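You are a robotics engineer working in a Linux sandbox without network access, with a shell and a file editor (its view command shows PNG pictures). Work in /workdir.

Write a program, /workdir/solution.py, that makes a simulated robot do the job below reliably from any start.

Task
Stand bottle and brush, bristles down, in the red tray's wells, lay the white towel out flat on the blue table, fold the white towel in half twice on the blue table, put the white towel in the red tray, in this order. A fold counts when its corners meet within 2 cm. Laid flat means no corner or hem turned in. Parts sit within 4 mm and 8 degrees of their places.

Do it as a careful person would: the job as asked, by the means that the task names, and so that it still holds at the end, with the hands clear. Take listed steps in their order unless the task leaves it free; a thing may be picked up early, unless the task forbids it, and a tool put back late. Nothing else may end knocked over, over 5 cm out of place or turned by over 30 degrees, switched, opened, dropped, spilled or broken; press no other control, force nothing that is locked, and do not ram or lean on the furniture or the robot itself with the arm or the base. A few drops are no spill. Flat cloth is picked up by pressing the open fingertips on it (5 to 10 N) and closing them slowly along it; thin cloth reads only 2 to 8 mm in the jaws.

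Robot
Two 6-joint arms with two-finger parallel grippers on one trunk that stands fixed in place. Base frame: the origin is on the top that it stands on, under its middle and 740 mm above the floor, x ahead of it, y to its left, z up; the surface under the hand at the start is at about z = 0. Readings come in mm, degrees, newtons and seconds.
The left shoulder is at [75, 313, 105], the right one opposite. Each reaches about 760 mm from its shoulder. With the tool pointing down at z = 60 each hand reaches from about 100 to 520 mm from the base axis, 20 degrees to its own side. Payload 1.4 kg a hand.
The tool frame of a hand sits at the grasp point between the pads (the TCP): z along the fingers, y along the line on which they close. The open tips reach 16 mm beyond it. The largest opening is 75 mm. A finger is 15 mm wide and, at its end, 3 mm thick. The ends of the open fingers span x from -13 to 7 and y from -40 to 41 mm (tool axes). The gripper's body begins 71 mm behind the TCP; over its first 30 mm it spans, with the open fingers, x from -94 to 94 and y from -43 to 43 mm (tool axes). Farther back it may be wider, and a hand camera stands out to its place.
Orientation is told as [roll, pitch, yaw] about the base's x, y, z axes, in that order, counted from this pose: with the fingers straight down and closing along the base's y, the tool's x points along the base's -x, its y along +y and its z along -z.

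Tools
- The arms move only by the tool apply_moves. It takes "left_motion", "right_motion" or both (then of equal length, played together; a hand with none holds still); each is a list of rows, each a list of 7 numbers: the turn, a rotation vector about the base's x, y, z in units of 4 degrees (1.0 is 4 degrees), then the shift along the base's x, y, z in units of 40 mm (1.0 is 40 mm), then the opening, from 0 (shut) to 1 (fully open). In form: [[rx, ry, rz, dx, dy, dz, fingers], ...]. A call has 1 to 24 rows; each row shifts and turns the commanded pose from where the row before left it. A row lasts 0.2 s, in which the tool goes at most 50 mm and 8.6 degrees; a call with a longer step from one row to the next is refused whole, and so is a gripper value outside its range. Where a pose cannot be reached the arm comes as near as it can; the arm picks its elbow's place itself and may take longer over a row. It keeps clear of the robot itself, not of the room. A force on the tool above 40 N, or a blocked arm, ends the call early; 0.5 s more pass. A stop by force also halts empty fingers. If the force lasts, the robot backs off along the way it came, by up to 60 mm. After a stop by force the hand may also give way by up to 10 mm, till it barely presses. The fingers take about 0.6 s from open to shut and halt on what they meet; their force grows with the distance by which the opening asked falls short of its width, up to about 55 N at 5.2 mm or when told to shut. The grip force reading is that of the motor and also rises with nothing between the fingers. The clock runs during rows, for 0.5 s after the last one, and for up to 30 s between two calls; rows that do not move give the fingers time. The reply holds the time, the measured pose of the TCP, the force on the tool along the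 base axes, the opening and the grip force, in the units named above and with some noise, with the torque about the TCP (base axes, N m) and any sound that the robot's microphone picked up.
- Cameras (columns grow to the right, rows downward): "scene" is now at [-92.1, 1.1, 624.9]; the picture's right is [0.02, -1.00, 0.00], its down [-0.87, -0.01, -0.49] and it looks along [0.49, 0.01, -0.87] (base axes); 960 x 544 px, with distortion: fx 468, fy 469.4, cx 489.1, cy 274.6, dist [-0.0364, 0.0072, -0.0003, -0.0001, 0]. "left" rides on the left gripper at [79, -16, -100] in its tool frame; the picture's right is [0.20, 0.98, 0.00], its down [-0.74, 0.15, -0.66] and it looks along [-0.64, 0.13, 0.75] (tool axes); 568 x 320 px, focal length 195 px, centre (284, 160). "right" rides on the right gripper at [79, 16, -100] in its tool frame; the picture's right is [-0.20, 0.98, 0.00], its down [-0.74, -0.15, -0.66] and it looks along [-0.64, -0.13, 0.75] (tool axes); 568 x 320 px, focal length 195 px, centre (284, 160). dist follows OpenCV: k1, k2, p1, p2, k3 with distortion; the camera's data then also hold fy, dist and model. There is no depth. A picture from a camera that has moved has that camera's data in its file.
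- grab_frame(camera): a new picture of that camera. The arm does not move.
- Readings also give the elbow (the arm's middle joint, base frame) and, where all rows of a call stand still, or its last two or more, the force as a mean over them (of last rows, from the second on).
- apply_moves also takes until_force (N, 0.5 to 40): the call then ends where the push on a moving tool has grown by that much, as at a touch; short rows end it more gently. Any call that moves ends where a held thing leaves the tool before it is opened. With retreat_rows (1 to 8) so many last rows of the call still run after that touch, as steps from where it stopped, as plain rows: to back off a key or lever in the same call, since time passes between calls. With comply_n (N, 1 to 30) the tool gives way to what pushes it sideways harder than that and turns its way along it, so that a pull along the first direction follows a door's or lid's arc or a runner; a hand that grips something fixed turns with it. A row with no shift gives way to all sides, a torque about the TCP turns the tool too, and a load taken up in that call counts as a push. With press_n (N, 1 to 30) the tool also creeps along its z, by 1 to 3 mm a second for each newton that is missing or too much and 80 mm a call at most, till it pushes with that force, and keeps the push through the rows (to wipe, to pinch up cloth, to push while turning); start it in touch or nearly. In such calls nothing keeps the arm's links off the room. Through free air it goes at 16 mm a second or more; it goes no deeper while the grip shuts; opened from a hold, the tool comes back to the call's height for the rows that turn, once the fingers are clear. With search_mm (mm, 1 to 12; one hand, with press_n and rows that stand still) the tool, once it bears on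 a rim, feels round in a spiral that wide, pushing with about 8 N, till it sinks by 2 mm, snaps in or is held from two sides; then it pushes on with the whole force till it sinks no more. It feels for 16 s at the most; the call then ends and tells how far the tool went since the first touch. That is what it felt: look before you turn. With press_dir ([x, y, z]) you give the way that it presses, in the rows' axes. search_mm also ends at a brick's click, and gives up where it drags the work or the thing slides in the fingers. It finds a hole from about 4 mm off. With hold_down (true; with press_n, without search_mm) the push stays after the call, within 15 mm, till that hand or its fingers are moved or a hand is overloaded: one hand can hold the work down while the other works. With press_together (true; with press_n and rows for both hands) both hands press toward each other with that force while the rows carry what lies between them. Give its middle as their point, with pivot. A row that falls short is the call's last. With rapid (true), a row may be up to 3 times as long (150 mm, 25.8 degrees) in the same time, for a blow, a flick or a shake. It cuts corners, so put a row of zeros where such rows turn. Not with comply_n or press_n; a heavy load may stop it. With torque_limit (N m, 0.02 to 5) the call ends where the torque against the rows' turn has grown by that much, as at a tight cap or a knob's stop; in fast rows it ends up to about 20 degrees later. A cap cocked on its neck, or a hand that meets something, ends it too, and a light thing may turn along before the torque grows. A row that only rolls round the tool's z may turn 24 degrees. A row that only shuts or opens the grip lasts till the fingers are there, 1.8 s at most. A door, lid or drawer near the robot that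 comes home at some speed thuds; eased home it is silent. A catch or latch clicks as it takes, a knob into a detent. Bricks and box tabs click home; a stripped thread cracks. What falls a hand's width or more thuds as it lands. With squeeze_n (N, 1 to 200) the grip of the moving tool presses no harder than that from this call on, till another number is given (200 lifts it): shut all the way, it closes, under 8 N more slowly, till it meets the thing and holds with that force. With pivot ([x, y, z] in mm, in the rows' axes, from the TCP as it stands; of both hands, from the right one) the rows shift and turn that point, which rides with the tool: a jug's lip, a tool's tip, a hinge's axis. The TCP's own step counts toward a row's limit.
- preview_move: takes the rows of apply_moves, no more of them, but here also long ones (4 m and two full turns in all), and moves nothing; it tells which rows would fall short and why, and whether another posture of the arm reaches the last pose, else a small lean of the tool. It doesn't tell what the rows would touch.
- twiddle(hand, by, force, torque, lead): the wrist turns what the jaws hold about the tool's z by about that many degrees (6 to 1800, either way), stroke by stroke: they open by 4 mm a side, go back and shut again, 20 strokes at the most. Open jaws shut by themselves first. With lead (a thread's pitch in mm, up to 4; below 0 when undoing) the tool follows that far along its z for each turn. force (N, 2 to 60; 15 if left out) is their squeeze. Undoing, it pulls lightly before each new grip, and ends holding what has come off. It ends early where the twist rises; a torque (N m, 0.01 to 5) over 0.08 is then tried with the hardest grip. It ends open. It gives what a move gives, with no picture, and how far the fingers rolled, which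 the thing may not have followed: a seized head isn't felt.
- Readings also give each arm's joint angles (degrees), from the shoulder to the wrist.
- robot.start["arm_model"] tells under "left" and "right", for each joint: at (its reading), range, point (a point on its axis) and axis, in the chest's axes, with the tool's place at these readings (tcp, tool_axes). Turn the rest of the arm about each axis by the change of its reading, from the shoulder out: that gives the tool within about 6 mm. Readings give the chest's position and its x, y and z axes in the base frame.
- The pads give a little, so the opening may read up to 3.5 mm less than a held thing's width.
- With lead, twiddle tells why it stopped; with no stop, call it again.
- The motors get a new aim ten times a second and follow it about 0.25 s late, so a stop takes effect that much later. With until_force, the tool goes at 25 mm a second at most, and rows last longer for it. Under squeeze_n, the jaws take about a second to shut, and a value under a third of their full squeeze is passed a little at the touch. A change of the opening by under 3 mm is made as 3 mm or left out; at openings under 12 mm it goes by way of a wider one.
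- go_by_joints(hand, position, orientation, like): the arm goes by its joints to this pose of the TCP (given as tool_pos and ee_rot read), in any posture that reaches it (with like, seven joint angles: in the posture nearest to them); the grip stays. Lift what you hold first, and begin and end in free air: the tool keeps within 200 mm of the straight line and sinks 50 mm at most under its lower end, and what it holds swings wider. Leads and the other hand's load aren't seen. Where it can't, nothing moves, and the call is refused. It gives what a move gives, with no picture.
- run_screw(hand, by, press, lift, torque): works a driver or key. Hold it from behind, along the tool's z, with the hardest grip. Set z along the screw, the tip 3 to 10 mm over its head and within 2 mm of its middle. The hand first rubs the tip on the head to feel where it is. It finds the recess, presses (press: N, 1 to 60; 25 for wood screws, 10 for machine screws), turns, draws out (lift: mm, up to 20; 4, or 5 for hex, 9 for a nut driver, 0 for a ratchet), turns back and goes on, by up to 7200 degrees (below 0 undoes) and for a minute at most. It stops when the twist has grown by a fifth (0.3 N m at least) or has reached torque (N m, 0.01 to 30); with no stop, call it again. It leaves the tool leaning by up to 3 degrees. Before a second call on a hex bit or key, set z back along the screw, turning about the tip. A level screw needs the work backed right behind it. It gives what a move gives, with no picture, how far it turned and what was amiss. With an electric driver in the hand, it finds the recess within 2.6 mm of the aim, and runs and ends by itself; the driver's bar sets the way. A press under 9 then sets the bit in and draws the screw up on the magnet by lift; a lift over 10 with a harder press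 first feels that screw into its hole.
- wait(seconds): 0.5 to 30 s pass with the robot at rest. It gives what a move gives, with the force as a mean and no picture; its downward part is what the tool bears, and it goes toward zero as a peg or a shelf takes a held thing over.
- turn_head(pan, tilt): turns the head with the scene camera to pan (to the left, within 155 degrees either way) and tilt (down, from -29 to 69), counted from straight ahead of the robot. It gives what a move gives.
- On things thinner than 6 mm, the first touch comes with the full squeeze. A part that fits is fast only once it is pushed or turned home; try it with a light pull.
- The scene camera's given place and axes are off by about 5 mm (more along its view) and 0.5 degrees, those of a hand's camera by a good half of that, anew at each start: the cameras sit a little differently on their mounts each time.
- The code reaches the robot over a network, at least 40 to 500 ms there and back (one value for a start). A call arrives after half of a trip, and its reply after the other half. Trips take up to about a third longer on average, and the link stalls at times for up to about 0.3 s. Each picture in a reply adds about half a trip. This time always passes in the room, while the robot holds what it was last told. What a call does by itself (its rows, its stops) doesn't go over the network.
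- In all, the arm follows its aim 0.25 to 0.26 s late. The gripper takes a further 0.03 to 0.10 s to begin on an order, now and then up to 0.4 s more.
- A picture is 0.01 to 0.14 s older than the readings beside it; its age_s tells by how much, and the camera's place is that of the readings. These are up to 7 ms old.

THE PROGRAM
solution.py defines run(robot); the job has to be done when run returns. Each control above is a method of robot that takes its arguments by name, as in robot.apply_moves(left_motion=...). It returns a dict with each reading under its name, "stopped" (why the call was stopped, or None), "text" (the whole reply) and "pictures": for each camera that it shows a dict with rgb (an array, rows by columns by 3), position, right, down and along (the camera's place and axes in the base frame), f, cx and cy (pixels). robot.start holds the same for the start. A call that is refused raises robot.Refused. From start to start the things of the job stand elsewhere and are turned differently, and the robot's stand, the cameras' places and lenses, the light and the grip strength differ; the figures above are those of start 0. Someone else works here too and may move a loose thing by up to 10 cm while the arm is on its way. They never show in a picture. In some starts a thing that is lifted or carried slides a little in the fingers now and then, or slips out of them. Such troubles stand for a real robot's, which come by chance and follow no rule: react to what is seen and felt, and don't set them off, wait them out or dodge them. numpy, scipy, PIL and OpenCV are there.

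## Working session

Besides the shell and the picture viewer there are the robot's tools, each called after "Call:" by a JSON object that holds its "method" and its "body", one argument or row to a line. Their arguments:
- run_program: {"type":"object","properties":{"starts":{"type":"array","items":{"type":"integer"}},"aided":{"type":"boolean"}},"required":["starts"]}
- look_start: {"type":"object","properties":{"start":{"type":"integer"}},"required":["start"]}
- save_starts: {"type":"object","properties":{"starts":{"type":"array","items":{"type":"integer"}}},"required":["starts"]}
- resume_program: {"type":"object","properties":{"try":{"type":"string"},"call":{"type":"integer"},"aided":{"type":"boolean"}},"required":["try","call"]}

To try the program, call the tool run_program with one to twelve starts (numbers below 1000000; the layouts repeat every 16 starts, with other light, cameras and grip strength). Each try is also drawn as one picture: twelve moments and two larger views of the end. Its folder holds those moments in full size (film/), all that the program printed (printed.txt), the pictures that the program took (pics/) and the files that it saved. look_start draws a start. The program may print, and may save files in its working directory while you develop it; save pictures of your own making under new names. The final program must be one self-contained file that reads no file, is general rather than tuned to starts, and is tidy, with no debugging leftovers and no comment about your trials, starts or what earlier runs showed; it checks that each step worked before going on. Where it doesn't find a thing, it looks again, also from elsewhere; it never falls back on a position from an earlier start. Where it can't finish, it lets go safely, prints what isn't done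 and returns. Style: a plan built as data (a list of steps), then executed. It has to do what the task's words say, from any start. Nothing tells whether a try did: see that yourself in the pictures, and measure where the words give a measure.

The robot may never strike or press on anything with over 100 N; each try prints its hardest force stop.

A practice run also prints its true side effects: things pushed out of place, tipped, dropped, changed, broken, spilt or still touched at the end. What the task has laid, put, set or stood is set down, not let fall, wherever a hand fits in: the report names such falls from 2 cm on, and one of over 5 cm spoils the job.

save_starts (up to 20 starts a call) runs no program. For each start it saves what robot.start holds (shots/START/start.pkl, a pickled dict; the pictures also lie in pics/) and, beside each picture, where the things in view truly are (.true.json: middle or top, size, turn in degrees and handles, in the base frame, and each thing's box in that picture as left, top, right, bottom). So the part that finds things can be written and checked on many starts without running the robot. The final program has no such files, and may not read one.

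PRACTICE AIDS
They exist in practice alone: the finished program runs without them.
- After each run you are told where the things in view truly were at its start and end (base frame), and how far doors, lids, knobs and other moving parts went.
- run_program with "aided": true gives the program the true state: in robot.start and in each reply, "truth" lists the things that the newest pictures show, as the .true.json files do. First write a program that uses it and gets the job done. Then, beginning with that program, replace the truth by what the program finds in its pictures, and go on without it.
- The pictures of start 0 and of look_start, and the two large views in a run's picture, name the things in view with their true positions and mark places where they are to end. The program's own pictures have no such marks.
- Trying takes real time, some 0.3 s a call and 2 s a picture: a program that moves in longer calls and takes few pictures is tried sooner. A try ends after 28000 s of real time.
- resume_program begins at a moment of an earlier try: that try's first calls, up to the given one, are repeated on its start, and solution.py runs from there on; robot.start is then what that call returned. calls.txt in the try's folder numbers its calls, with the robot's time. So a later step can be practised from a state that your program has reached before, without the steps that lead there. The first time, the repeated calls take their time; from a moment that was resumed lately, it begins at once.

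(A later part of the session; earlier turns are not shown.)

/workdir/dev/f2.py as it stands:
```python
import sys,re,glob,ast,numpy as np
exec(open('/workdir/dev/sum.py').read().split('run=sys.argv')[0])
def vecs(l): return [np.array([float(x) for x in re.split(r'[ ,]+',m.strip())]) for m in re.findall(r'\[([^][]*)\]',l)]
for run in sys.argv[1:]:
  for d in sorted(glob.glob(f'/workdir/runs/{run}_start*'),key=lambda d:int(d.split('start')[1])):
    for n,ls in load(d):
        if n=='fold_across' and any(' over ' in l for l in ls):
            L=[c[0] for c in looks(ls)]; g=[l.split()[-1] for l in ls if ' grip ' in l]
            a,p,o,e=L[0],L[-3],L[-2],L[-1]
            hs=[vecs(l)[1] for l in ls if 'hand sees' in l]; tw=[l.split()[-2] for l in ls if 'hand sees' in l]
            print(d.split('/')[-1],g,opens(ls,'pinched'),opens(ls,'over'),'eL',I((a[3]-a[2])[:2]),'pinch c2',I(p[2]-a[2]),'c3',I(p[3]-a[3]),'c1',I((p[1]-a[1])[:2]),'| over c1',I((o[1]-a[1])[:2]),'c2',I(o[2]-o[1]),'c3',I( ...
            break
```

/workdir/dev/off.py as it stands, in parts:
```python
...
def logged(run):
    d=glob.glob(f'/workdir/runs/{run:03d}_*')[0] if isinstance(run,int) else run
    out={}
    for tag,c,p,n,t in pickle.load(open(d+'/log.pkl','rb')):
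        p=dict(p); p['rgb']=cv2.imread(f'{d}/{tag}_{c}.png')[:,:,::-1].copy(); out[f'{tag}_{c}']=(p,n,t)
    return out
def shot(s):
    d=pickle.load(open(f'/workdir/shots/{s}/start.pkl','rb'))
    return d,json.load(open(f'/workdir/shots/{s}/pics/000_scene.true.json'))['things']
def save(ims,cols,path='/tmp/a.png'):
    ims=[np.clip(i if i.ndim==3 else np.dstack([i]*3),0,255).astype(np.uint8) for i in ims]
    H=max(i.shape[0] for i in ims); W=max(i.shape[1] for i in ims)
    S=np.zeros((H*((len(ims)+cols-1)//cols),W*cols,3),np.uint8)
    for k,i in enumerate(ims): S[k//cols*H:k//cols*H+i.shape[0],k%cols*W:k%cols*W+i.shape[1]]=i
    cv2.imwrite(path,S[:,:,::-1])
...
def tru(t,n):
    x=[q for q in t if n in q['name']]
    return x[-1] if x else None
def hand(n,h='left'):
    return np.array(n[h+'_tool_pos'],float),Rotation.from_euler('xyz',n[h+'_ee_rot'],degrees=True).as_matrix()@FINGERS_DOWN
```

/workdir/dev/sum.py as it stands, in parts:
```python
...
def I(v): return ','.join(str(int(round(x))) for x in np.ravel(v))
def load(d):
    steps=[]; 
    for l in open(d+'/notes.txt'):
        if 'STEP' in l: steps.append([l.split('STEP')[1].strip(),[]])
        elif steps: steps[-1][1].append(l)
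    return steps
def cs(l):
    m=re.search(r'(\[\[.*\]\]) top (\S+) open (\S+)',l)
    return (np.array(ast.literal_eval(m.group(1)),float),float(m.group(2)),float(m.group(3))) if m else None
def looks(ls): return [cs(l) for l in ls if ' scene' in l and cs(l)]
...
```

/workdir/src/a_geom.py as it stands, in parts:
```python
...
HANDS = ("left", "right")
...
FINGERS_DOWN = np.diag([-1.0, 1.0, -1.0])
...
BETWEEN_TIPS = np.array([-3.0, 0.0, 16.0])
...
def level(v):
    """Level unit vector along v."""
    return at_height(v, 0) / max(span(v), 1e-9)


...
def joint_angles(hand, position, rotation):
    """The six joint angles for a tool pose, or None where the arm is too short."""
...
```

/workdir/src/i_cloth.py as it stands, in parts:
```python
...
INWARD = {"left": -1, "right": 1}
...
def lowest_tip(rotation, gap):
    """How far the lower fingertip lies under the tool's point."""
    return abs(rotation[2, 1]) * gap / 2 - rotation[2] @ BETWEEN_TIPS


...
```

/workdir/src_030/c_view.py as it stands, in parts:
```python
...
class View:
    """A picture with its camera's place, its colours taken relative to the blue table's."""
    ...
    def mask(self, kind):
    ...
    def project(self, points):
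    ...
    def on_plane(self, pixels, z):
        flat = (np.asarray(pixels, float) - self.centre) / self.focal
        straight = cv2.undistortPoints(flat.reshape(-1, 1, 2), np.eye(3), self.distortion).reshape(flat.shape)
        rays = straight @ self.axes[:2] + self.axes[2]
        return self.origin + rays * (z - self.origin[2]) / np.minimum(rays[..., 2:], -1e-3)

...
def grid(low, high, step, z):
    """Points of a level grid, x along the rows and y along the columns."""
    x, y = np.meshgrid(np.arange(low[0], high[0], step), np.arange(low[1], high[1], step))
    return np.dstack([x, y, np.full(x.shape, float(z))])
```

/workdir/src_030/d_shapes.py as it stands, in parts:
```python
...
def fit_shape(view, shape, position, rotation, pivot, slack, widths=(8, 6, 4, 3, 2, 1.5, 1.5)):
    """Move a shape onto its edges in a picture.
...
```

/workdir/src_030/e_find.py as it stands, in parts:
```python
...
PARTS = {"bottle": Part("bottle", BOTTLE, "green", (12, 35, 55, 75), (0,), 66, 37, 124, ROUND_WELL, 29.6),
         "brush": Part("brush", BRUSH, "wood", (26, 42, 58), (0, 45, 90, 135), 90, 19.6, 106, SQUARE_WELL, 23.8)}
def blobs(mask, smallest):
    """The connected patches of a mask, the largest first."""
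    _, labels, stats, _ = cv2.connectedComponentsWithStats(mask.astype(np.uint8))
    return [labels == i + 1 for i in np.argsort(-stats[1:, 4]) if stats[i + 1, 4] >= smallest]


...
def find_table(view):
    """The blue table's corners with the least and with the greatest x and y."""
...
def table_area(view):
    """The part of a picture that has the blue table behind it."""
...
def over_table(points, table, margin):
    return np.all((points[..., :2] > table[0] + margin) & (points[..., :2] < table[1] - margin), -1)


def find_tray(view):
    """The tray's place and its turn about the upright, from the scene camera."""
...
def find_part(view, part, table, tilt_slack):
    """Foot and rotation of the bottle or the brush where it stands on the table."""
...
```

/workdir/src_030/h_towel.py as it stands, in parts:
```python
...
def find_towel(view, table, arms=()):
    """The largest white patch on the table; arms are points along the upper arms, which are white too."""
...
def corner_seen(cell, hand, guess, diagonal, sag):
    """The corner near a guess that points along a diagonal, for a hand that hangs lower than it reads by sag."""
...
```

View /tmp/b.png

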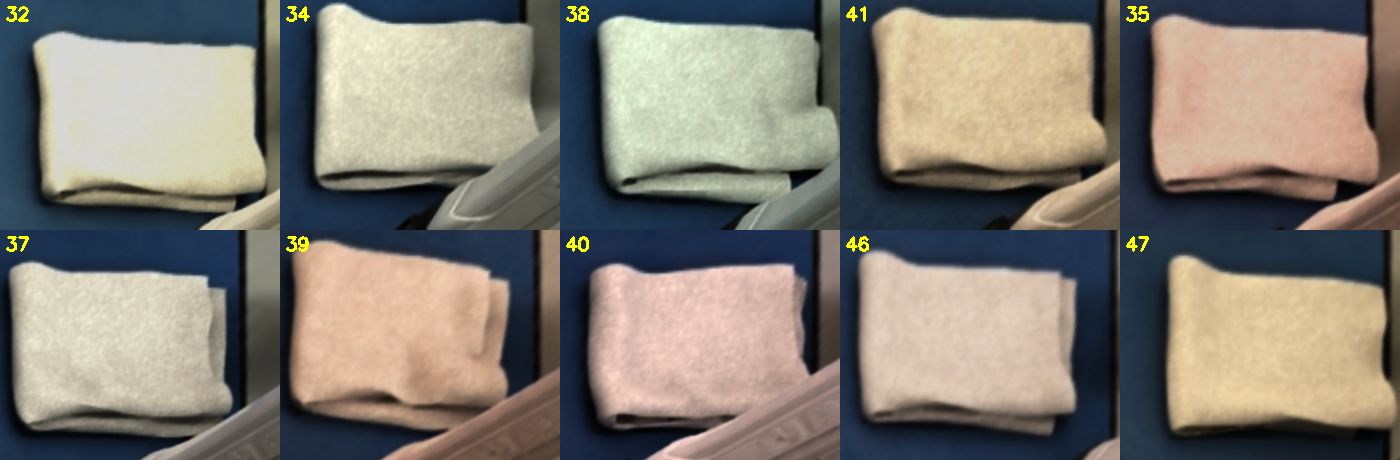

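View /tmp/a.png

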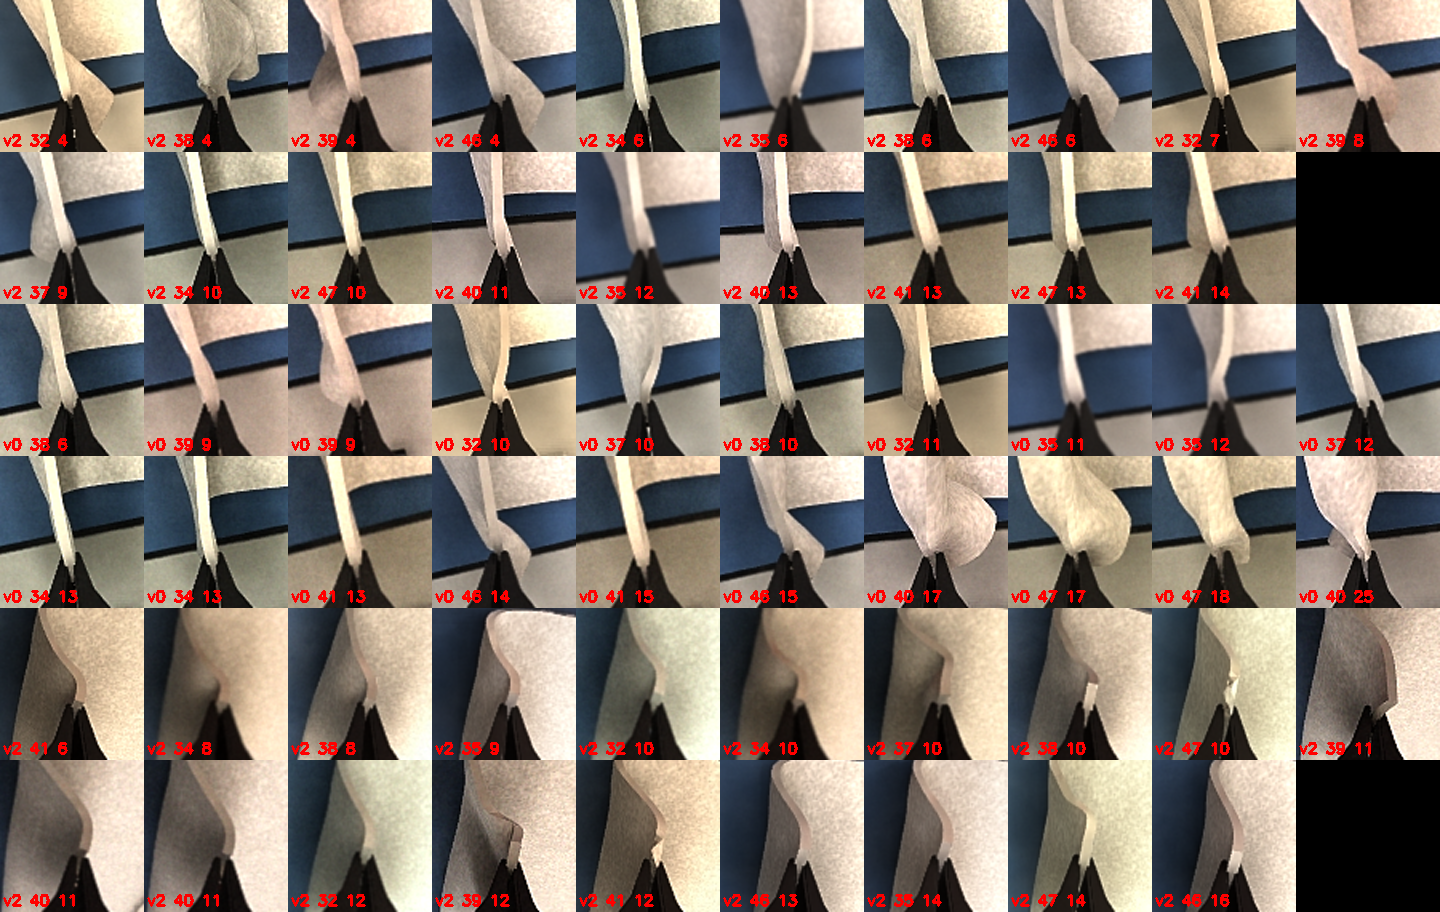

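```bash
cd /workdir && cat > dev/pr4.py <<'E'
exec(open('dev/off.py').read())
exec(open('/workdir/dev/f2.py').read().split('for run in')[0])
NOTE=lambda *a:None
class C: pass
rows={h:[] for h in HANDS}
for run in sys.argv[1].split(','):
  for d in sorted(glob.glob(f'/workdir/runs/{run}_start*'),key=lambda d:int(d.split('start')[1])):
    s=d.split('start')[1]; LG=logged(d)
    for n,ls in load(d):
        if n=='fold_away' and any(' over ' in l for l in ls):
            e=looks(ls)[-1][0]; a=looks(ls)[0][0]; o=looks(ls)[-2][0]
            order=np.argsort(a[:,0]); near=sorted(order[:2],key=lambda i:-a[i,1]); far=sorted(order[2:],key=lambda i:-a[i,1])
            for k,h in enumerate(HANDS):
                L=[l for l in ls if ' look ' in l and l.split()[3]==h]
                tag=L[-1].split()[2]+'_'+h; p,nw,t=LG[tag]; pos,R=hand(nw,h); tips=pos+R@BETWEEN_TIPS
                sag=([float(l.split()[-1]) for l in ls if ' sag ' in l]+[0])[0] if h=='left' else 0
                c=C(); c.look=lambda h:View(p); g=sum(vecs([l for l in ls if 'corner '+h in l][-1]))
                cor=corner_seen(c,h,g,level(np.array([1,-INWARD[h],0.])),sag)
                er=e[near[k]]-e[far[k]]; ov=o[near[k]]-o[far[k]]; mv=(o-cs(L[-2])[0])[far[k]]
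                rows[h].append((er[0],f"{run} {s}{h[0]} err {I(er[:2])} ov {I(ov)} third {I((cor-g)[:2])} tips-corner {I((tips-cor))} botmoved {I(mv[:2])} sag {sag:.0f} read-true {I((cor-o[far[k]])[:2])} rot {I(nw[h+'_ee_rot'])}"))
            break
for h in HANDS:
    for r in sorted(rows[h]): print(r[1])
E
python3 dev/pr4.py 031,032
```

```text
031 19l err -14,-10 ov -28,-8,14 third 14,-3 tips-corner -26,-22,20 botmoved 11,-3 sag 0 read-true -6,-8 rot 7,-8,-85
031 17l err -11,-10 ov -20,-10,15 third 0,3 tips-corner -16,-26,20 botmoved 2,0 sag 0 read-true -9,8 rot 10,-10,-88
032 37l err -8,0 ov -26,-2,26 third 2,-1 tips-corner -16,-25,27 botmoved 0,0 sag 8 read-true -7,9 rot 14,-17,-88
031 24l err -7,-7 ov -21,-8,23 third -4,8 tips-corner -11,-32,29 botmoved -2,6 sag 11 read-true -4,5 rot 22,-22,-95
031 21l err -6,-8 ov -22,-3,14 third 0,2 tips-corner -15,-24,22 botmoved 0,1 sag 8 read-true -8,14 rot 19,-18,-91
032 34l err -6,-9 ov -22,-8,29 third -1,2 tips-corner -14,-25,22 botmoved 0,0 sag 0 read-true -3,17 rot 13,-10,-93
031 30l err -3,-13 ov -16,-7,13 third 1,0 tips-corner -17,-23,17 botmoved 1,0 sag 0 read-true -4,-1 rot 9,-8,-85
032 35l err -3,-9 ov -19,-7,19 third 0,1 tips-corner -16,-24,18 botmoved 0,0 sag 0 read-true -6,-9 rot 12,-12,-88
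031 16l err -1,-9 ov -18,-7,22 third 0,1 tips-corner -13,-26,31 botmoved 0,0 sag 12 read-true -2,4 rot 13,-13,-89
032 39l err -1,-4 ov -24,4,19 third -2,8 tips-corner -12,-32,32 botmoved -2,0 sag 18 read-true -9,9 rot 29,-28,-99
032 40l err -1,-8 ov -17,0,13 third 1,-1 tips-corner -16,-21,33 botmoved 0,0 sag 13 read-true 1,4 rot 26,-26,-99
032 46l err -1,-9 ov -20,-7,28 third 1,0 tips-corner -17,-24,21 botmoved 1,-1 sag 0 read-true -5,-2 rot 9,-8,-85
031 18l err 0,-9 ov -15,-7,16 third -1,1 tips-corner -12,-25,19 botmoved 0,0 sag 0 read-true 0,17 rot 11,-9,-90
031 20l err 0,-9 ov -7,-10,5 third -3,1 tips-corner -10,-24,18 botmoved -2,0 sag 0 read-true 1,-1 rot 12,-12,-90
031 23l err 0,-9 ov -20,0,23 third 1,0 tips-corner -15,-25,36 botmoved 0,0 sag 16 read-true -4,6 rot 24,-22,-97
031 31l err 0,-8 ov -14,-10,20 third 1,0 tips-corner -15,-25,20 botmoved 0,0 sag 0 read-true 2,1 rot 1,-1,-90
032 41l err 2,-10 ov -18,-7,22 third 0,-1 tips-corner -15,-21,17 botmoved -1,0 sag 0 read-true 9,13 rot 13,-10,-94
032 47l err 2,-14 ov -14,-15,26 third -2,2 tips-corner -12,-25,21 botmoved -1,0 sag 0 read-true 0,2 rot 4,-2,-88
031 22l err 3,-9 ov -14,-5,14 third 0,0 tips-corner -15,-24,30 botmoved -1,1 sag 14 read-true 3,-3 rot 15,-11,-98
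032 32l err 3,-8 ov -18,-7,27 third 0,3 tips-corner -14,-27,29 botmoved 1,1 sag 9 read-true 0,2 rot 15,-12,-93
031 25l err 4,-13 ov -13,-10,15 third -1,3 tips-corner -12,-25,15 botmoved -2,4 sag 0 read-true 11,15 rot 12,-10,-91
032 38l err 9,-13 ov -11,-17,11 third 0,3 tips-corner -14,-28,21 botmoved 1,2 sag 0 read-true 8,-7 rot 9,-8,-94
031 20r err -14,0 ov -25,1,17 third 13,0 tips-corner -25,10,17 botmoved 13,-1 sag 0 read-true 0,0 rot 0,0,-91
032 46r err -10,-3 ov -14,-3,6 third 4,0 tips-corner -16,11,20 botmoved 2,-1 sag 0 read-true -1,8 rot 0,0,-90
031 17r err -9,-2 ov -17,-3,19 third 4,0 tips-corner -17,8,21 botmoved 5,-1 sag 0 read-true -3,2 rot 0,0,-87
031 19r err -8,2 ov -12,-2,20 third 2,2 tips-corner -13,7,20 botmoved 2,1 sag 0 read-true 1,-5 rot 0,0,-90
031 22r err -8,-6 ov -23,-6,15 third 11,-2 tips-corner -21,10,19 botmoved 12,-1 sag 0 read-true 0,-3 rot 0,0,-94
032 34r err -4,4 ov -11,7,24 third 2,0 tips-corner -12,9,20 botmoved 3,2 sag 0 read-true 2,-5 rot 0,0,-96
032 35r err -4,0 ov -12,3,21 third 2,1 tips-corner -13,9,21 botmoved 1,0 sag 0 read-true 1,-6 rot 0,0,-94
032 38r err -4,-4 ov -14,-6,17 third 2,1 tips-corner -13,7,21 botmoved 2,1 sag 0 read-true 0,0 rot 0,0,-91
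032 47r err -4,-2 ov -14,0,23 third 2,0 tips-corner -12,9,18 botmoved 4,1 sag 0 read-true 1,-8 rot 0,0,-97
031 21r err -3,3 ov -13,4,20 third 2,1 tips-corner -13,9,20 botmoved 0,0 sag 0 read-true 1,3 rot 0,0,-92
031 24r err -3,-2 ov -16,-5,17 third 6,4 tips-corner -16,3,19 botmoved 5,5 sag 0 read-true 3,-12 rot 1,0,-98
031 30r err -2,2 ov -16,-5,11 third 4,1 tips-corner -15,9,19 botmoved 2,1 sag 0 read-true -2,7 rot 1,0,-90
032 32r err -2,-8 ov -14,-8,11 third 4,0 tips-corner -14,10,21 botmoved 3,0 sag 0 read-true 0,0 rot 0,0,-89
031 16r err 0,-9 ov -8,-10,15 third 0,-2 tips-corner -12,11,19 botmoved 1,1 sag 0 read-true -1,2 rot 0,0,-87
032 40r err 0,11 ov -13,8,17 third 0,0 tips-corner -59,58,19 botmoved 5,2 sag 0 read-true 49,-50 rot 3,-2,-98
031 23r err 1,1 ov 0,5,11 third -1,-6 tips-corner -9,14,21 botmoved 1,0 sag 0 read-true -2,3 rot 0,0,-90
032 37r err 2,-2 ov -11,-3,18 third 0,-2 tips-corner -11,11,21 botmoved 1,-1 sag 0 read-true 0,0 rot 0,0,-90
031 25r err 7,3 ov -12,-3,15 third -1,0 tips-corner -12,8,20 botmoved 0,0 sag 0 read-true 1,-4 rot 0,0,-90
032 39r err 7,6 ov -11,4,25 third 0,-2 tips-corner -11,10,19 botmoved 1,1 sag 0 read-true 0,7 rot 0,0,-89
031 31r err 8,0 ov -12,-3,15 third 0,0 tips-corner -62,60,20 botmoved 0,-1 sag 0 read-true 55,-56 rot 0,0,-94
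032 41r err 10,-2 ov -10,-2,16 third 0,0 tips-corner -11,8,20 botmoved 1,-1 sag 0 read-true 2,-5 rot 0,0,-93
031 18r err 22,2 ov -16,-5,17 third 6,8 tips-corner -16,2,19 botmoved 3,3 sag 0 read-true 1,-2 rot 0,0,-92
```

```bash
cd /workdir && cat > /tmp/q.py <<'E'
exec(open('dev/off.py').read())
exec(open('/workdir/dev/f2.py').read().split('for run in')[0])
for d in sorted(glob.glob('/workdir/runs/03[01]_start*')):
    ls=open(d+'/notes.txt').readlines()
    for i,l in enumerate(ls):
        if ' under ' in l:
            p,r,f=vecs(l)[:3]; R=Rotation.from_euler('xyz',r,degrees=True).as_matrix()@FINGERS_DOWN
            cut='CUT' in ls[i-1] or 'CUT' in ls[i+1]
            print(d[14:],'CUT' if cut else '   ',I(p),I(r),'F',I(f),'J',I(joint_angles('left',p,R)),'tip',I(p[2]-lowest_tip(R,54)),'crease',I(vecs([q for q in ls[i:] if 'crease' in q][0])[0]))
E
python3 /tmp/q.py; ls runs/031_start17/ | head -80 | tr '\n' ' ' | tail -c 300; tail -22 runs/031_start17/calls.txt | head -12 | cut -c1-260
```

```text
030_start0     288,-236,42 -66,-1,-3 F -1,7,5 J 54,45,94,-20,56,71 tip 11 crease 274,-238,34
030_start10     282,-227,36 -66,-2,2 F 0,6,3 J 55,42,102,-26,61,74 tip 5 crease 271,-226,31
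030_start11     277,-290,48 -66,-1,-3 F 0,10,7 J 59,52,80,-13,60,73 tip 17 crease 262,-292,39
030_start15     272,-130,36 -66,-2,2 F 1,8,6 J 48,29,125,-33,55,70 tip 5 crease 260,-129,30
030_start2     278,-242,32 -66,-1,0 F 0,7,4 J 56,45,97,-24,60,74 tip 1 crease 266,-242,25
030_start3 CUT 292,-233,57 -66,-1,0 F -1,9,6 J 54,42,96,-19,58,72 tip 26 crease 282,-236,56
030_start5     286,-279,46 -66,-1,1 F -2,9,5 J 58,49,85,-17,63,75 tip 14 crease 272,-281,37
030_start7 CUT 299,-333,44 -66,-2,-7 F -3,10,4 J 58,67,50,3,56,70 tip 12 crease 284,-336,37
030_start8     290,-339,42 -66,-2,1 F -1,8,4 J 61,62,61,-6,65,76 tip 11 crease 276,-342,34
030_start9     288,-238,25 -65,-2,-2 F -1,8,4 J 55,47,94,-21,57,71 tip -6 crease 275,-237,18
031_start16     281,-258,43 -65,-1,1 F -2,8,4 J 57,46,92,-20,62,74 tip 11 crease 268,-258,37
031_start17 CUT 290,-237,47 -66,-2,0 F 1,-1,0 J 55,43,96,-20,59,72 tip 16 crease 288,-235,62
031_start19 CUT 287,-249,58 -68,-3,0 F -1,6,2 J 56,44,94,-22,60,73 tip 27 crease 274,-251,52
031_start20 CUT 292,-243,46 -66,-2,0 F -2,7,6 J 55,44,93,-19,59,72 tip 15 crease 289,-243,58
031_start21     286,-289,46 -66,-1,-2 F 0,8,5 J 58,52,79,-13,60,74 tip 15 crease 272,-293,38
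031_start22     290,-242,39 -66,-2,-2 F -2,5,2 J 55,46,94,-20,57,72 tip 8 crease 276,-243,33
.png 049_right.png 050_right.png 051_scene.png 052_right.png 053_right.png 054_scene.png 055_scene.png 056_right.png 057_right.png 058_scene.png 059_scene.png 060_scene.png 061_scene.png 062_scene.png 063_scene.png 064_scene.png calls.txt film film.png log.pkl notes.txt pics printed.txt solution.py 228 365.8 s grab_frame
229 366.3 s grab_frame
230 372.4 s apply_moves
231 375.5 s apply_moves
232 376.5 s apply_moves
233 376.7 s grab_frame
234 378.5 s apply_moves
235 380.6 s apply_moves
236 382.5 s apply_moves
237 386.0 s apply_moves
238 387.0 s apply_moves
239 387.9 s apply_movesTraceback (most recent call last):
  File "/tmp/q.py", line 9, in <module>
    print(d[14:],'CUT' if cut else '   ',I(p),I(r),'F',I(f),'J',I(joint_angles('left',p,R)),'tip',I(p[2]-lowest_tip(R,54)),'crease',I(vecs([q for q in ls[i:] if 'crease' in q][0])[0]))
                                                                ~^^^^^^^^^^^^^^^^^^^^^^^^^^
  File "<string>", line 3, in I
  File "<string>", line 3, in <genexpr>
TypeError: type NoneType doesn't define __round__ method
```

```bash
cd /workdir && cat src/e_find.py; grep -m14 -E "" runs/031_start30/notes.txt | cut -c1-120; echo; grep -B3 -A3 CUT runs/032_start34/notes.txt | head -12 | cut -c1-330; echo; grep -E "seat|sunk|in well|quarter" runs/032_start38/notes.txt | cut -c1-110 | tail -32
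```

```text
# ---------------------------------------------------------------- finding things

Part = namedtuple("Part", "name shape colour colour_heights yaws grip_height grip_width height well rim")
PARTS = {"bottle": Part("bottle", BOTTLE, "green", (12, 35, 55, 75), (0,), 66, 37, 124, ROUND_WELL, 29.6),
         "brush": Part("brush", BRUSH, "wood", (26, 42, 58), (0, 45, 90, 135), 90, 19.6, 106, SQUARE_WELL, 23.8)}


def blobs(mask, smallest):
    """The connected patches of a mask, the largest first."""
    _, labels, stats, _ = cv2.connectedComponentsWithStats(mask.astype(np.uint8))
    return [labels == i + 1 for i in np.argsort(-stats[1:, 4]) if stats[i + 1, 4] >= smallest]


def camera_offset(view, position, rotation, opening):
    """How far a hand's camera is from its given place (tool axes), judged by where it sees the fingers."""
    fingers = Solid(*([(FINGER + [0, opening / 2, 0]) * [1, side, 1]] for side in (1, -1)))
    seen, _, confirmed = fit_shape(view, fingers, position, rotation, position, [0.01] * 3 + [3] * 3)
    return rotation.T @ (position - seen) if confirmed > 0.2 else np.zeros(3)


def find_table(view):
    """The blue table's corners with the least and with the greatest x and y."""
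    points = grid((0, -900), (900, 900), 2.0, 0)
    patches = blobs(cv2.medianBlur(sample(view.mask("table"), view.project(points)), 5) > 0.5, 20000)
    if not patches:
        return None
    top = patches[0]
    far = np.percentile([points[0, row, 0].max() for row in top if row.any()], 60)
    sides = np.percentile([points[column, 0, 1][[0, -1]] for column in top.T if column.any()], [15, 85], axis=0)
    return np.array([[0.0, sides[0, 0]], [far, sides[1, 1]]])


def table_area(view):
    """The part of a picture that has the blue table behind it."""
    area = np.zeros(view.red.shape, np.uint8)
    patches = blobs(cv2.medianBlur(view.mask("table") * (view.red < view.blue + 0.12), 5), 2500)
    if patches:
        cv2.fillConvexPoly(area, cv2.convexHull(np.argwhere(np.any(patches, 0))[:, ::-1].astype(np.int32)), 1)
    return cv2.erode(area, np.ones((3, 3)))


def over_table(points, table, margin):
    return np.all((points[..., :2] > table[0] + margin) & (points[..., :2] < table[1] - margin), -1)


def find_tray(view):
    """The tray's place and its turn about the upright, from the scene camera."""
    fits = []
    for patch in blobs(view.mask("red"), 1500)[:1]:
        outline = view.on_plane(np.argwhere(patch)[::3, ::-1], 22)[:, :2]
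        middle, sides, angle = cv2.minAreaRect(outline.astype(np.float32))
        middle = at_height(middle, 0)
        for yaw in angle + 90 * (sides[0] > sides[1]) + np.array([0, 180]):
            fits.append(fit_shape(view, TRAY, middle, turn(UP * yaw), middle, [0.3, 0.3, 3, 12, 12, 1],
                                  (10, 8, 6, 4, 3, 2, 1.5, 1.5)))
    if not fits or max(fit[2] for fit in fits) < 0.4:
        return None
    position, rotation, _ = max(fits, key=lambda fit: fit[2])
    return at_height(position, 0), turn(UP * bearing(rotation[:, 0]))


def find_part(view, part, table, tilt_slack):
    """Foot and rotation of the bottle or the brush where it stands on the table."""
    mask = view.mask(part.colour) * table_area(view)
    fits = []
    for patch in blobs(cv2.morphologyEx(mask.astype(np.uint8), cv2.MORPH_OPEN, np.ones((4, 4))), 16)[:3]:
        for z in part.colour_heights:
            spot = view.on_plane(np.argwhere(patch).mean(0)[::-1], z)
            for yaw in part.yaws:
                fits.append(fit_shape(view, part.shape, at_height(spot, 0), turn(UP * yaw), at_height(spot, 90),
                                      [tilt_slack, tilt_slack, 25, 15, 15, 2]))
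    fits = [fit for fit in fits if fit[2] > 0.45 and over_table(fit[0], table, 0)]
    return max(fits, key=lambda fit: fit[2]) if fits else None


   0.0 STEP <lambda>
   4.7 look 000 scene  [414.0, 442.0, 62.0] yaw -119.0 tilt 0
   4.7 look 001 scene  [414.0, 442.0, 62.0] yaw -119.0 tilt 0
   4.7 look 002 scene  [414.0, 442.0, 62.0] yaw -119.0 tilt 0
   4.7 look 003 scene  [414.0, 442.0, 62.0] yaw -119.0 tilt 0
   4.7 trouble L [48.6, 645.9, 189.5] [0.3, -12.7, 91.0] F[-0.3, -2.2, -2.7] o75.1 g0.1 R [26.7, -755.7, 191.4] [-0.4, -
  14.1 look 004 scene  [414.0, 442.0, 62.0] yaw -119.0 tilt 0
  14.1 in well bottle [-0.9 -0.5 -0.4] 0.14
  14.1 STEP <lambda>
  14.1 look 005 scene  [414.0, 442.0, 62.0] yaw -119.0 tilt 0
  14.1 look 006 scene  [414.0, 442.0, 62.0] yaw -119.0 tilt 0
  14.1 look 007 scene  [414.0, 442.0, 62.0] yaw -119.0 tilt 0
  14.1 look 008 scene  [414.0, 442.0, 62.0] yaw -119.0 tilt 0
  14.1 trouble L [48.2, 652.5, 252.5] [-0.1, -25.0, 91.8] F[1.5, 2.8, 0.5] o49.9 g0.0 R [27.5, -759.9, 253.1] [-0.9, -36

  22.2 look 004 left  [456.0, 115.0, 62.0] yaw 118.0 tilt 0
  26.2 look 005 left  [456.0, 114.0, 62.0] yaw 118.0 tilt 0
  26.2 quarter [2.53]
  30.6 CUT L [227.5, 326.1, 108.8] [-0.7, -19.9, -43.9] F[1.1, -0.6, 1.6] o9.5 g0.0 stopped in row 15 (left hand): the held thing left the tool;
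  30.6 trouble L [227.5, 326.1, 108.8] [-0.7, -19.9, -43.9] F[1.1, -0.6, 1.6] o9.5 g0.0 R [31.3, -755.5, 192.7] [-0.1, -25.0, -93.7] F[0.3, 2.5, -1.5] o75.0 g0.0 stopped in row 15 (left hand): the held thing left the tool;
  41.8 look 006 scene  [290.0, 274.0, 66.0] yaw 102.0 tilt 0
  41.8 in well bottle [0.1 0.  0.1] 0.1

  21.9 quarter [1.44]
  26.5 seat bottle 0 False 39.7 [ 1.5 -3.9 -6.1] [1.4 1.7 0. ] 0.0
  31.7 seat bottle 1 False 32.1 [2.1 0.8 1.5] [1.8 1.2 0. ] 0.0
  44.3 sunk [  0.  -21.1 -29.6 -29.7]
  53.1 in well bottle [1.8 2.  1.3] 0.56
  87.7 quarter [3.24, 2.48]
  91.8 seat brush 0 False 38.4 [  0.4   2.  -10.6] [3.1 0.1 0. ] -2.1
 101.8 sunk [ 0.  -9.2 -9.3]
 101.8 seat brush 1 True 21.9 [-3.4  0.8  4. ] [ 2.9 -0.3  0. ] -2.7
 106.9 seat brush 2 False 28.2 [ 1.4  0.6 -0.4] [ 2.5 -0.9  0. ] -1.8
 117.0 sunk [ 0.  -3.6 -3.7]
 117.0 seat brush 3 True 24.5 [-4.2 -2.2  4. ] [ 1.9 -0.3  0. ] -2.2
 124.2 seat brush 4 False 27.0 [2.1 0.6 0.8] [ 2.3 -1.3  0. ] -2.0
 132.1 sunk [ 0.  -4.  -4.1]
 132.1 seat brush 5 True 24.2 [-4.7 -0.6  4. ] [ 2.2 -0.4  0. ] -3.5
 139.3 seat brush 6 False 27.7 [ 2.1 -0.8  0.1] [ 1.8 -0.8  0. ] 0.6
 149.3 sunk [ 0. -4. -4.]
 149.3 seat brush 7 True 23.9 [-6.4 -0.4  4. ] [ 2.  -0.2  0. ] -0.5
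 156.5 seat brush 8 False 27.1 [2.7 0.8 0.7] [ 2.1 -1.1  0. ] 0.5
 164.4 sunk [ 0.  -4.2 -4.3]
 164.4 seat brush 9 True 23.8 [-6.3 -0.3  4. ] [ 1.9 -0.3  0. ] -0.8
 171.6 seat brush 10 False 26.5 [3.  0.4 1.3] [ 1.7 -1.1  0. ] 0.4
 181.6 sunk [ 0.  -5.2 -5.3]
 181.6 seat brush 11 True 23.9 [-3.6 -0.4  4. ] [ 1.7 -0.3  0. ] -0.5
 198.8 in well brush [0.9 1.3 0.5] 0.6
```

```bash
cd /workdir && cat > /tmp/q.py <<'E'
exec(open('dev/off.py').read())
LG=logged('/workdir/runs/031_start30'); ims=[]
part=PARTS['bottle']
for tag in ['000_scene','001_scene','003_scene','005_scene']:
    v=View(LG[tag][0]); table=find_table(View(LG['000_scene'][0]))
    m=v.mask('green'); ta=table_area(v); c=v.project(np.array([414,442,50.])).astype(int)
    box=np.s_[max(c[1]-60,0):c[1]+60,max(c[0]-70,0):c[0]+70]
    print(tag,table,m[box].sum(),(m*ta)[box].sum(),[b.sum() for b in blobs(cv2.morphologyEx((m*ta).astype(np.uint8), cv2.MORPH_OPEN, np.ones((4, 4))), 16)], np.round([v.red[c[1],c[0]],v.blue[c[1],c[0]]],2).tolist())
    f=fit_shape(v,part.shape,np.array([414,442,0.]),np.eye(3),np.array([414,442,90.]),[.3,.3,25,15,15,2]); print(f[0],f[2])
    ims+=[cv2.resize(v.rgb[box],None,fx=2,fy=2),cv2.resize((m*150+ta*100)[box],None,fx=2,fy=2)]
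save(ims,4)
E
python3 /tmp/q.py && echo ok
```

```text
000_scene [[   0. -408.]
 [ 574.  532.]] 496.0 0.0 [] [0.18000000715255737, -0.27000001072883606]
[409.4 448.7  -0.4] 0.6243036058040023
001_scene [[   0. -408.]
 [ 574.  532.]] 332.0 0.0 [] [-0.25, -0.7099999785423279]
[409.1 444.4  -0.3] 0.6833181202558802
003_scene [[   0. -408.]
 [ 574.  532.]] 578.0 123.0 [np.int64(115)] [0.25999999046325684, -0.23000000417232513]
[411.6 450.2  -0.4] 0.6369231885145872
005_scene [[   0. -408.]
 [ 574.  532.]] 500.0 0.0 [] [0.1899999976158142, -0.2800000011920929]
[409.7 448.6  -0.4] 0.6591523505702169
ok
```

View /tmp/a.png

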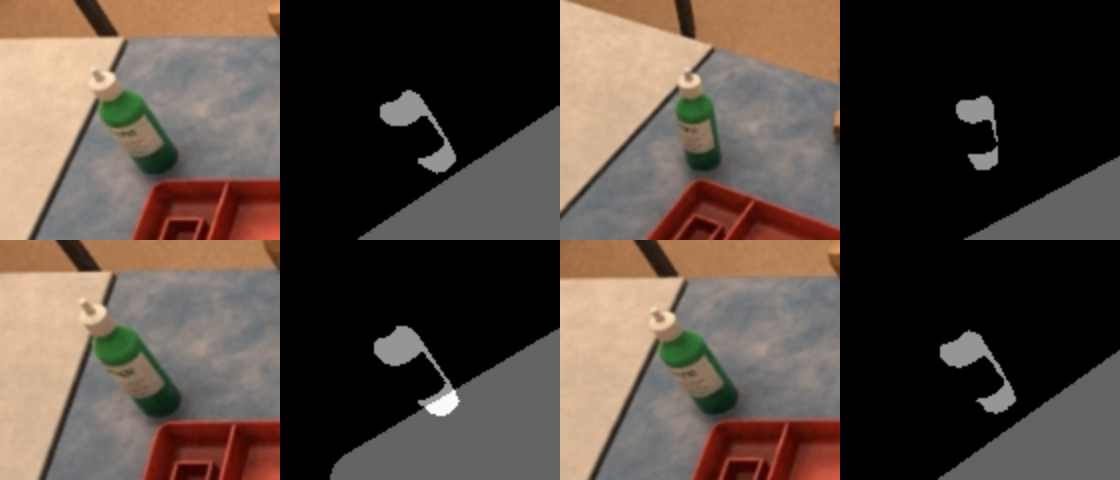

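```bash
cd /workdir && cat > dev/tray.py <<'E'
import pickle,sys,glob,numpy as np
for run in sys.argv[1:]:
  for d in sorted(glob.glob(f'/workdir/runs/{run}*')):
    last=None
    for tag,c,p,n,t in pickle.load(open(d+'/log.pkl','rb')):
        x=[q for q in t or [] if q['name']=='red tray' and 'centre' in q]
        if x:
            c=np.array(x[-1]['centre'][:2])
            if last is not None and abs(c-last).max()>1.5: print(d[14:],tag,n['clock'],last,c)
            last=c
E
python3 dev/tray.py 030 031 032
```

```text
032_start39 046 288.8 [265. 100.] [269.  97.]
032_start39 114 632.6 [269.  97.] [274.  94.]
```

Call:
{"method": "save_starts", "body": {
  "starts": [100,101,102,103,104,105,106,107,108,109,110,111,112,113,114,115,116,117,118,119]
}}

```text
shots/100: start.pkl, pics/000_scene.true.json, pics/000_right.true.json, pics/000_left.true.json
shots/101: start.pkl, pics/000_scene.true.json, pics/000_right.true.json, pics/000_left.true.json
shots/102: start.pkl, pics/000_scene.true.json, pics/000_right.true.json, pics/000_left.true.json
shots/103: start.pkl, pics/000_scene.true.json, pics/000_right.true.json, pics/000_left.true.json
shots/104: start.pkl, pics/000_scene.true.json, pics/000_right.true.json, pics/000_left.true.json
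shots/105: start.pkl, pics/000_scene.true.json, pics/000_right.true.json, pics/000_left.true.json
shots/106: start.pkl, pics/000_scene.true.json, pics/000_right.true.json, pics/000_left.true.json
shots/107: start.pkl, pics/000_scene.true.json, pics/000_right.true.json, pics/000_left.true.json
shots/108: start.pkl, pics/000_scene.true.json, pics/000_right.true.json, pics/000_left.true.json
shots/109: start.pkl, pics/000_scene.true.json, pics/000_right.true.json, pics/000_left.true.json
shots/110: start.pkl, pics/000_scene.true.json, pics/000_right.true.json, pics/000_left.true.json
shots/111: start.pkl, pics/000_scene.true.json, pics/000_right.true.json, pics/000_left.true.json
shots/112: start.pkl, pics/000_scene.true.json, pics/000_right.true.json, pics/000_left.true.json
shots/113: start.pkl, pics/000_scene.true.json, pics/000_right.true.json, pics/000_left.true.json
shots/114: start.pkl, pics/000_scene.true.json, pics/000_right.true.json, pics/000_left.true.json
shots/115: start.pkl, pics/000_scene.true.json, pics/000_right.true.json, pics/000_left.true.json
shots/116: start.pkl, pics/000_scene.true.json, pics/000_right.true.json, pics/000_left.true.json
shots/117: start.pkl, pics/000_scene.true.json, pics/000_right.true.json, pics/000_left.true.json
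shots/118: start.pkl, pics/000_scene.true.json, pics/000_right.true.json, pics/000_left.true.json
shots/119: start.pkl, pics/000_scene.true.json, pics/000_right.true.json, pics/000_left.true.json
```

Call:
{"method": "save_starts", "body": {
  "starts": [120,121,122,123,124,125,126,127,128,129,130,131,132,133,134,135,136,137,138,139]
}}

```text
shots/120: start.pkl, pics/000_scene.true.json, pics/000_right.true.json, pics/000_left.true.json
shots/121: start.pkl, pics/000_scene.true.json, pics/000_right.true.json, pics/000_left.true.json
shots/122: start.pkl, pics/000_scene.true.json, pics/000_right.true.json, pics/000_left.true.json
shots/123: start.pkl, pics/000_scene.true.json, pics/000_right.true.json, pics/000_left.true.json
shots/124: start.pkl, pics/000_scene.true.json, pics/000_right.true.json, pics/000_left.true.json
shots/125: start.pkl, pics/000_scene.true.json, pics/000_right.true.json, pics/000_left.true.json
shots/126: start.pkl, pics/000_scene.true.json, pics/000_right.true.json, pics/000_left.true.json
shots/127: start.pkl, pics/000_scene.true.json, pics/000_right.true.json, pics/000_left.true.json
shots/128: start.pkl, pics/000_scene.true.json, pics/000_right.true.json, pics/000_left.true.json
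shots/129: start.pkl, pics/000_scene.true.json, pics/000_right.true.json, pics/000_left.true.json
shots/130: start.pkl, pics/000_scene.true.json, pics/000_right.true.json, pics/000_left.true.json
shots/131: start.pkl, pics/000_scene.true.json, pics/000_right.true.json, pics/000_left.true.json
shots/132: start.pkl, pics/000_scene.true.json, pics/000_right.true.json, pics/000_left.true.json
shots/133: start.pkl, pics/000_scene.true.json, pics/000_right.true.json, pics/000_left.true.json
shots/134: start.pkl, pics/000_scene.true.json, pics/000_right.true.json, pics/000_left.true.json
shots/135: start.pkl, pics/000_scene.true.json, pics/000_right.true.json, pics/000_left.true.json
shots/136: start.pkl, pics/000_scene.true.json, pics/000_right.true.json, pics/000_left.true.json
shots/137: start.pkl, pics/000_scene.true.json, pics/000_right.true.json, pics/000_left.true.json
shots/138: start.pkl, pics/000_scene.true.json, pics/000_right.true.json, pics/000_left.true.json
shots/139: start.pkl, pics/000_scene.true.json, pics/000_right.true.json, pics/000_left.true.json
```

```bash
cd /workdir && python3 - <<'E'
p='src/e_find.py'; s=open(p).read()
def rep(a,b):
    global s
    assert s.count(a)==1,(s.count(a),a)
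    s=s.replace(a,b)
rep('''def table_area(view):
    """The part of a picture that has the blue table behind it."""
    area = np.zeros(view.red.shape, np.uint8)
''','''def table_area(view, table, margin):
    """The part of a picture that has the blue table behind it, by its colour or by its known place."""
    pixels = grid((0, 0), view.red.shape[::-1], 1, 0)[..., :2]
    area = over_table(view.on_plane(pixels, 0), table, margin).astype(np.uint8)
''')
rep('table_area(view)\n','table_area(view, table, 5 + 15 * tilt_slack)\n')
open(p,'w').write(s)
E
cat > dev/chk.py <<'E'
exec(open('dev/off.py').read())
from multiprocessing import Pool
NOTE=lambda *a:None
def one(s):
    d,t=shot(s); v=View(d['pictures']['scene']); T=find_table(v); tr=find_tray(v); o=f'{s}'; bad=False
    off=tru(t,'blue table'); off=[q for q in t if 'blue table' in q['name']][0]; c=off.get('top',off.get('centre')); y=c[1]
    e=T-[[0,y-460],[575,y+460]]; o+=f' table {e[0,1]:.0f} {e[1,0]:.0f} {e[1,1]:.0f}'; bad|=abs(e).max()>22
    o+=' tray '+(f'{(tr[0]-[265,y+190,0])[:2]}' if tr else 'NONE'); bad|=not tr or abs(tr[0]-[265,y+190,0]).max()>16
    for n,part in PARTS.items():
        q=tru(t,n); f=find_part(v,part,T,0.3)
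        if q is None: o+=f' {n} hidden {f is not None}'; bad=True; continue
        o+=f' {n} '+(f"{(f[0]-q['centre'])[:2]} {f[2]:.2f}" if f else 'NONE'); bad|= not f or abs((f[0]-q['centre'])[:2]).max()>16 or f[2]<.52
    tw=find_towel(v,T); o+=f" towel {tw.area/420/295:.2f}" if tw else ' NO TOWEL'; bad|= not tw or not .55<tw.area/420/295<.75
    return bad,o
with Pool(4) as P:
    R=P.map(one,range(int(sys.argv[1]),int(sys.argv[2])))
for b,o in R:
    if b: print(o)
print(sum(not b for b,o in R),'fine')
E
python3 dev/chk.py 100 140; awk '$3>=38 && $3<=47 && $2=="look"{f=1} f' runs/032_start39/notes.txt | awk '$1>255 && $1<290' | cut -c1-210 | grep -v look | tail -12
```

```text
100 table 2 -13 14 tray [-9.1  3.3] bottle [-10.    2.1] 0.67 brush [-16.2   3.4] 0.67 towel 0.77
101 table -12 1 12 tray [-6.1  1.2] bottle [-0.9  2.7] 0.70 brush [-6.8  3.4] 0.72 towel 0.83
104 table -26 17 10 tray [ 1.9 -2.9] bottle [11.5 -2.6] 0.77 brush [ 6.5 -0.4] 0.79 towel 0.83
105 table -10 3 8 tray [-2.2 -1. ] bottle [1.2 0.1] 0.71 brush [-2.8 -0.3] 0.71 towel 0.76
106 table -6 5 16 tray [-1.5  4.9] bottle [2.9 7.9] 0.70 brush [-1.9  6.2] 0.83 towel 0.78
107 table -14 -5 4 tray [-6.7 -3. ] bottle [-9.2 -2.2] 0.65 brush NONE towel 0.81
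108 table -20 9 4 tray [ 4.9 -7.1] bottle [ 7.8 -6.9] 0.64 brush [ 5.  -8.6] 0.80 towel 0.79
109 table 6 3 24 tray [-3.5 12.5] bottle [-2.2 16. ] 0.69 brush [-3.9 13.4] 0.82 towel 0.79
110 table 4 -13 0 tray [-6.6 -4.9] bottle [-13.5  -8.5] 0.55 brush [-17.5  -6.6] 0.66 towel 0.64
111 table -12 -3 -2 tray NONE bottle [-3.5 -9.5] 0.56 brush [ -5.1 -12.6] 0.49 towel 0.67
112 table -10 13 7 tray [ 9.4 -3.9] bottle [14.3 -1.5] 0.66 brush [ 9.6 -5.5] 0.77 towel 0.80
113 table -8 17 32 tray [ 4.3 14.4] bottle [13.5 17.1] 0.72 brush [10.2 11.6] 0.80 towel 0.71
114 table -12 11 14 tray [3.3 0.7] bottle [9.9 1.7] 0.71 brush [-7.1 -6.2] 0.52 towel 0.81
115 table -16 13 10 tray [ 2.7 -1.2] bottle [ 8.9 -0.6] 0.74 brush [ 5.2 -0.5] 0.78 towel 0.78
116 table -14 21 12 tray [ 6.9 -2.7] bottle [12.1  2.9] 0.74 brush [12.4 -3. ] 0.73 towel 0.78
117 table -6 15 6 tray [10.3 -0.6] bottle [11.8  0.5] 0.67 brush [ 6.6 -1. ] 0.72 towel 0.82
118 table -20 -13 -6 tray [-10.9 -10.1] bottle [-12.6  -9.8] 0.72 brush [-17.7 -13.3] 0.74 towel 0.67
120 table -8 5 10 tray [0.7 0.5] bottle [2.9 2.4] 0.75 brush [-2.3  1.1] 0.76 towel 0.79
122 table -12 -15 -6 tray [ -8.6 -10.5] bottle [-13.9 -11.4] 0.71 brush [-16.5 -17.1] 0.76 towel 0.75
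123 table -4 -3 4 tray [-2.7 -3.3] bottle [-4.1 -4. ] 0.63 brush NONE towel 0.78
124 table -14 1 12 tray [-2.7 -1.6] bottle [-1.1 -2.2] 0.71 brush [-3.6 -3.9] 0.86 towel 0.79
125 table -8 3 2 tray [ 3.6 -3.5] bottle [ 0.5 -4.5] 0.65 brush [-0.4 -4.1] 0.81 towel 0.79
128 table -4 1 14 tray [-0.6  4.8] bottle [-3.4  7. ] 0.63 brush [-3.3  6.1] 0.75 towel 0.81
130 table -8 6 10 tray [0.8 0.9] bottle [5.1 1.3] 0.65 brush [-0.3 -0.6] 0.58 towel 0.83
132 table -10 -1 4 tray [-2.4 -4.3] bottle [-1.3 -2.8] 0.65 brush [-4.3 -4.1] 0.72 towel 0.79
133 table -17 17 16 tray [5.5 2.8] bottle [13.5 -1.9] 0.66 brush [11.2  2.3] 0.78 towel 0.81
135 table -16 -5 14 tray [-11.3   2.5] bottle [-5.3  2.5] 0.70 brush [-12.    2.5] 0.73 towel 0.76
136 table -26 15 12 tray [ 1.7 -0.9] bottle [ 9.1 -0.1] 0.75 brush [4.  1.5] 0.77 towel 0.77
137 table -12 11 2 tray [ 6.6 -6. ] bottle [ 8.3 -4.4] 0.77 brush [ 4.7 -4.8] 0.78 towel 0.76
138 table -10 23 22 tray [9.4 7. ] bottle [17.2 10.4] 0.74 brush [12.9 10.2] 0.81 towel 0.80
139 table -18 19 6 tray [11.3 -2.1] bottle [13.6  0.1] 0.62 brush NONE towel 0.83
9 fine
 259.8 still there 0.0
 265.6 slide L [430.6, -139.7, 26.6] [-3.2, -44.6, -43.1] F[0.1, 0.5, 4.0] o16.3 g0.0 R [451.8, -488.8, 17.9] [3.1, -8.7, -44.9] F[1.9, -2.3, 6.9] o16.3 g0.2 
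 267.1 slid L [465.0, -147.8, 25.9] [-4.3, -43.4, -43.4] F[-7.4, 5.2, 4.8] o16.3 g0.0 R [473.1, -503.3, 18.2] [3.0, -8.3, -45.1] F[-6.1, 4.5, 3.7] o16.3 g0.1 
 267.1 ways [47.5 -6.5  0. ] [ 25.  -20.1   0. ]
 277.9 flat [414.4 407.5] [293.6 293.9] True 0.984
 277.9 PV 3
 288.8 still there 0.0
 288.8 hand sees left [ 210.9 -123.1    0. ] [  4. -14.   0.] 0 0.98
```

```bash
cd /workdir && cat > /tmp/q.py <<'E'
exec(open('dev/off.py').read())
LG=logged('/workdir/runs/032_start39')
for k in LG:
    if k[:3] in('046','114','047','048','115'): print(k,LG[k][1]['left_tool_pos'],LG[k][1]['left_ee_rot'],LG[k][1]['left_joint angles'],LG[k][1]['left_contact_force'])
ims=[LG['046_scene'][0]['rgb'][100:544,100:700],cv2.resize(shot(111)[0]['pictures']['scene']['rgb'],None,fx=.8,fy=.8)]
save(ims,2)
E
python3 /tmp/q.py; grep -B3 -E "look 114" runs/032_start39/notes.txt | cut -c1-100
```

```text
046_scene [206.8, -135.4, 45.8] [14.8, -7.0, -90.0] [77.2, 44.8, 0.0, 61.0, 64.1, 102.8, -13.1] [-1.2, 3.8, -1.2]
047_left [206.8, -135.4, 45.8] [14.8, -7.0, -90.0] [77.2, 44.8, 0.0, 61.0, 64.1, 102.8, -13.1] [-1.2, 3.8, -1.2]
048_left [211.0, -154.1, 26.3] [14.7, -7.4, -90.3] [77.2, 50.4, 0.0, 55.4, 63.6, 102.7, -13.4] [0.8, -4.6, 5.3]
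114_scene [207.3, -148.6, 46.0] [20.6, -10.4, -88.9] [79.2, 44.1, 0.0, 63.1, 58.9, 108.5, -10.1] [-0.2, -4.2, 1.9]
115_left [207.3, -148.6, 46.0] [20.6, -10.4, -88.9] [79.2, 44.1, 0.0, 63.1, 58.9, 108.5, -10.1] [-0.2, -4.2, 1.9]
 622.6 flat [413.3 414.4] [295.6 295.4] True 0.994
 622.6 look 113 scene  [[230, -553, 5], [528, -542, 3], [511, -122, 6], [214, -133, 10]] top 10.0 op
 622.6 PV 2
 632.6 look 114 scene  [[230, -553, 5], [528, -542, 3], [511, -122, 6], [214, -133, 10]] top 10.0 op
```

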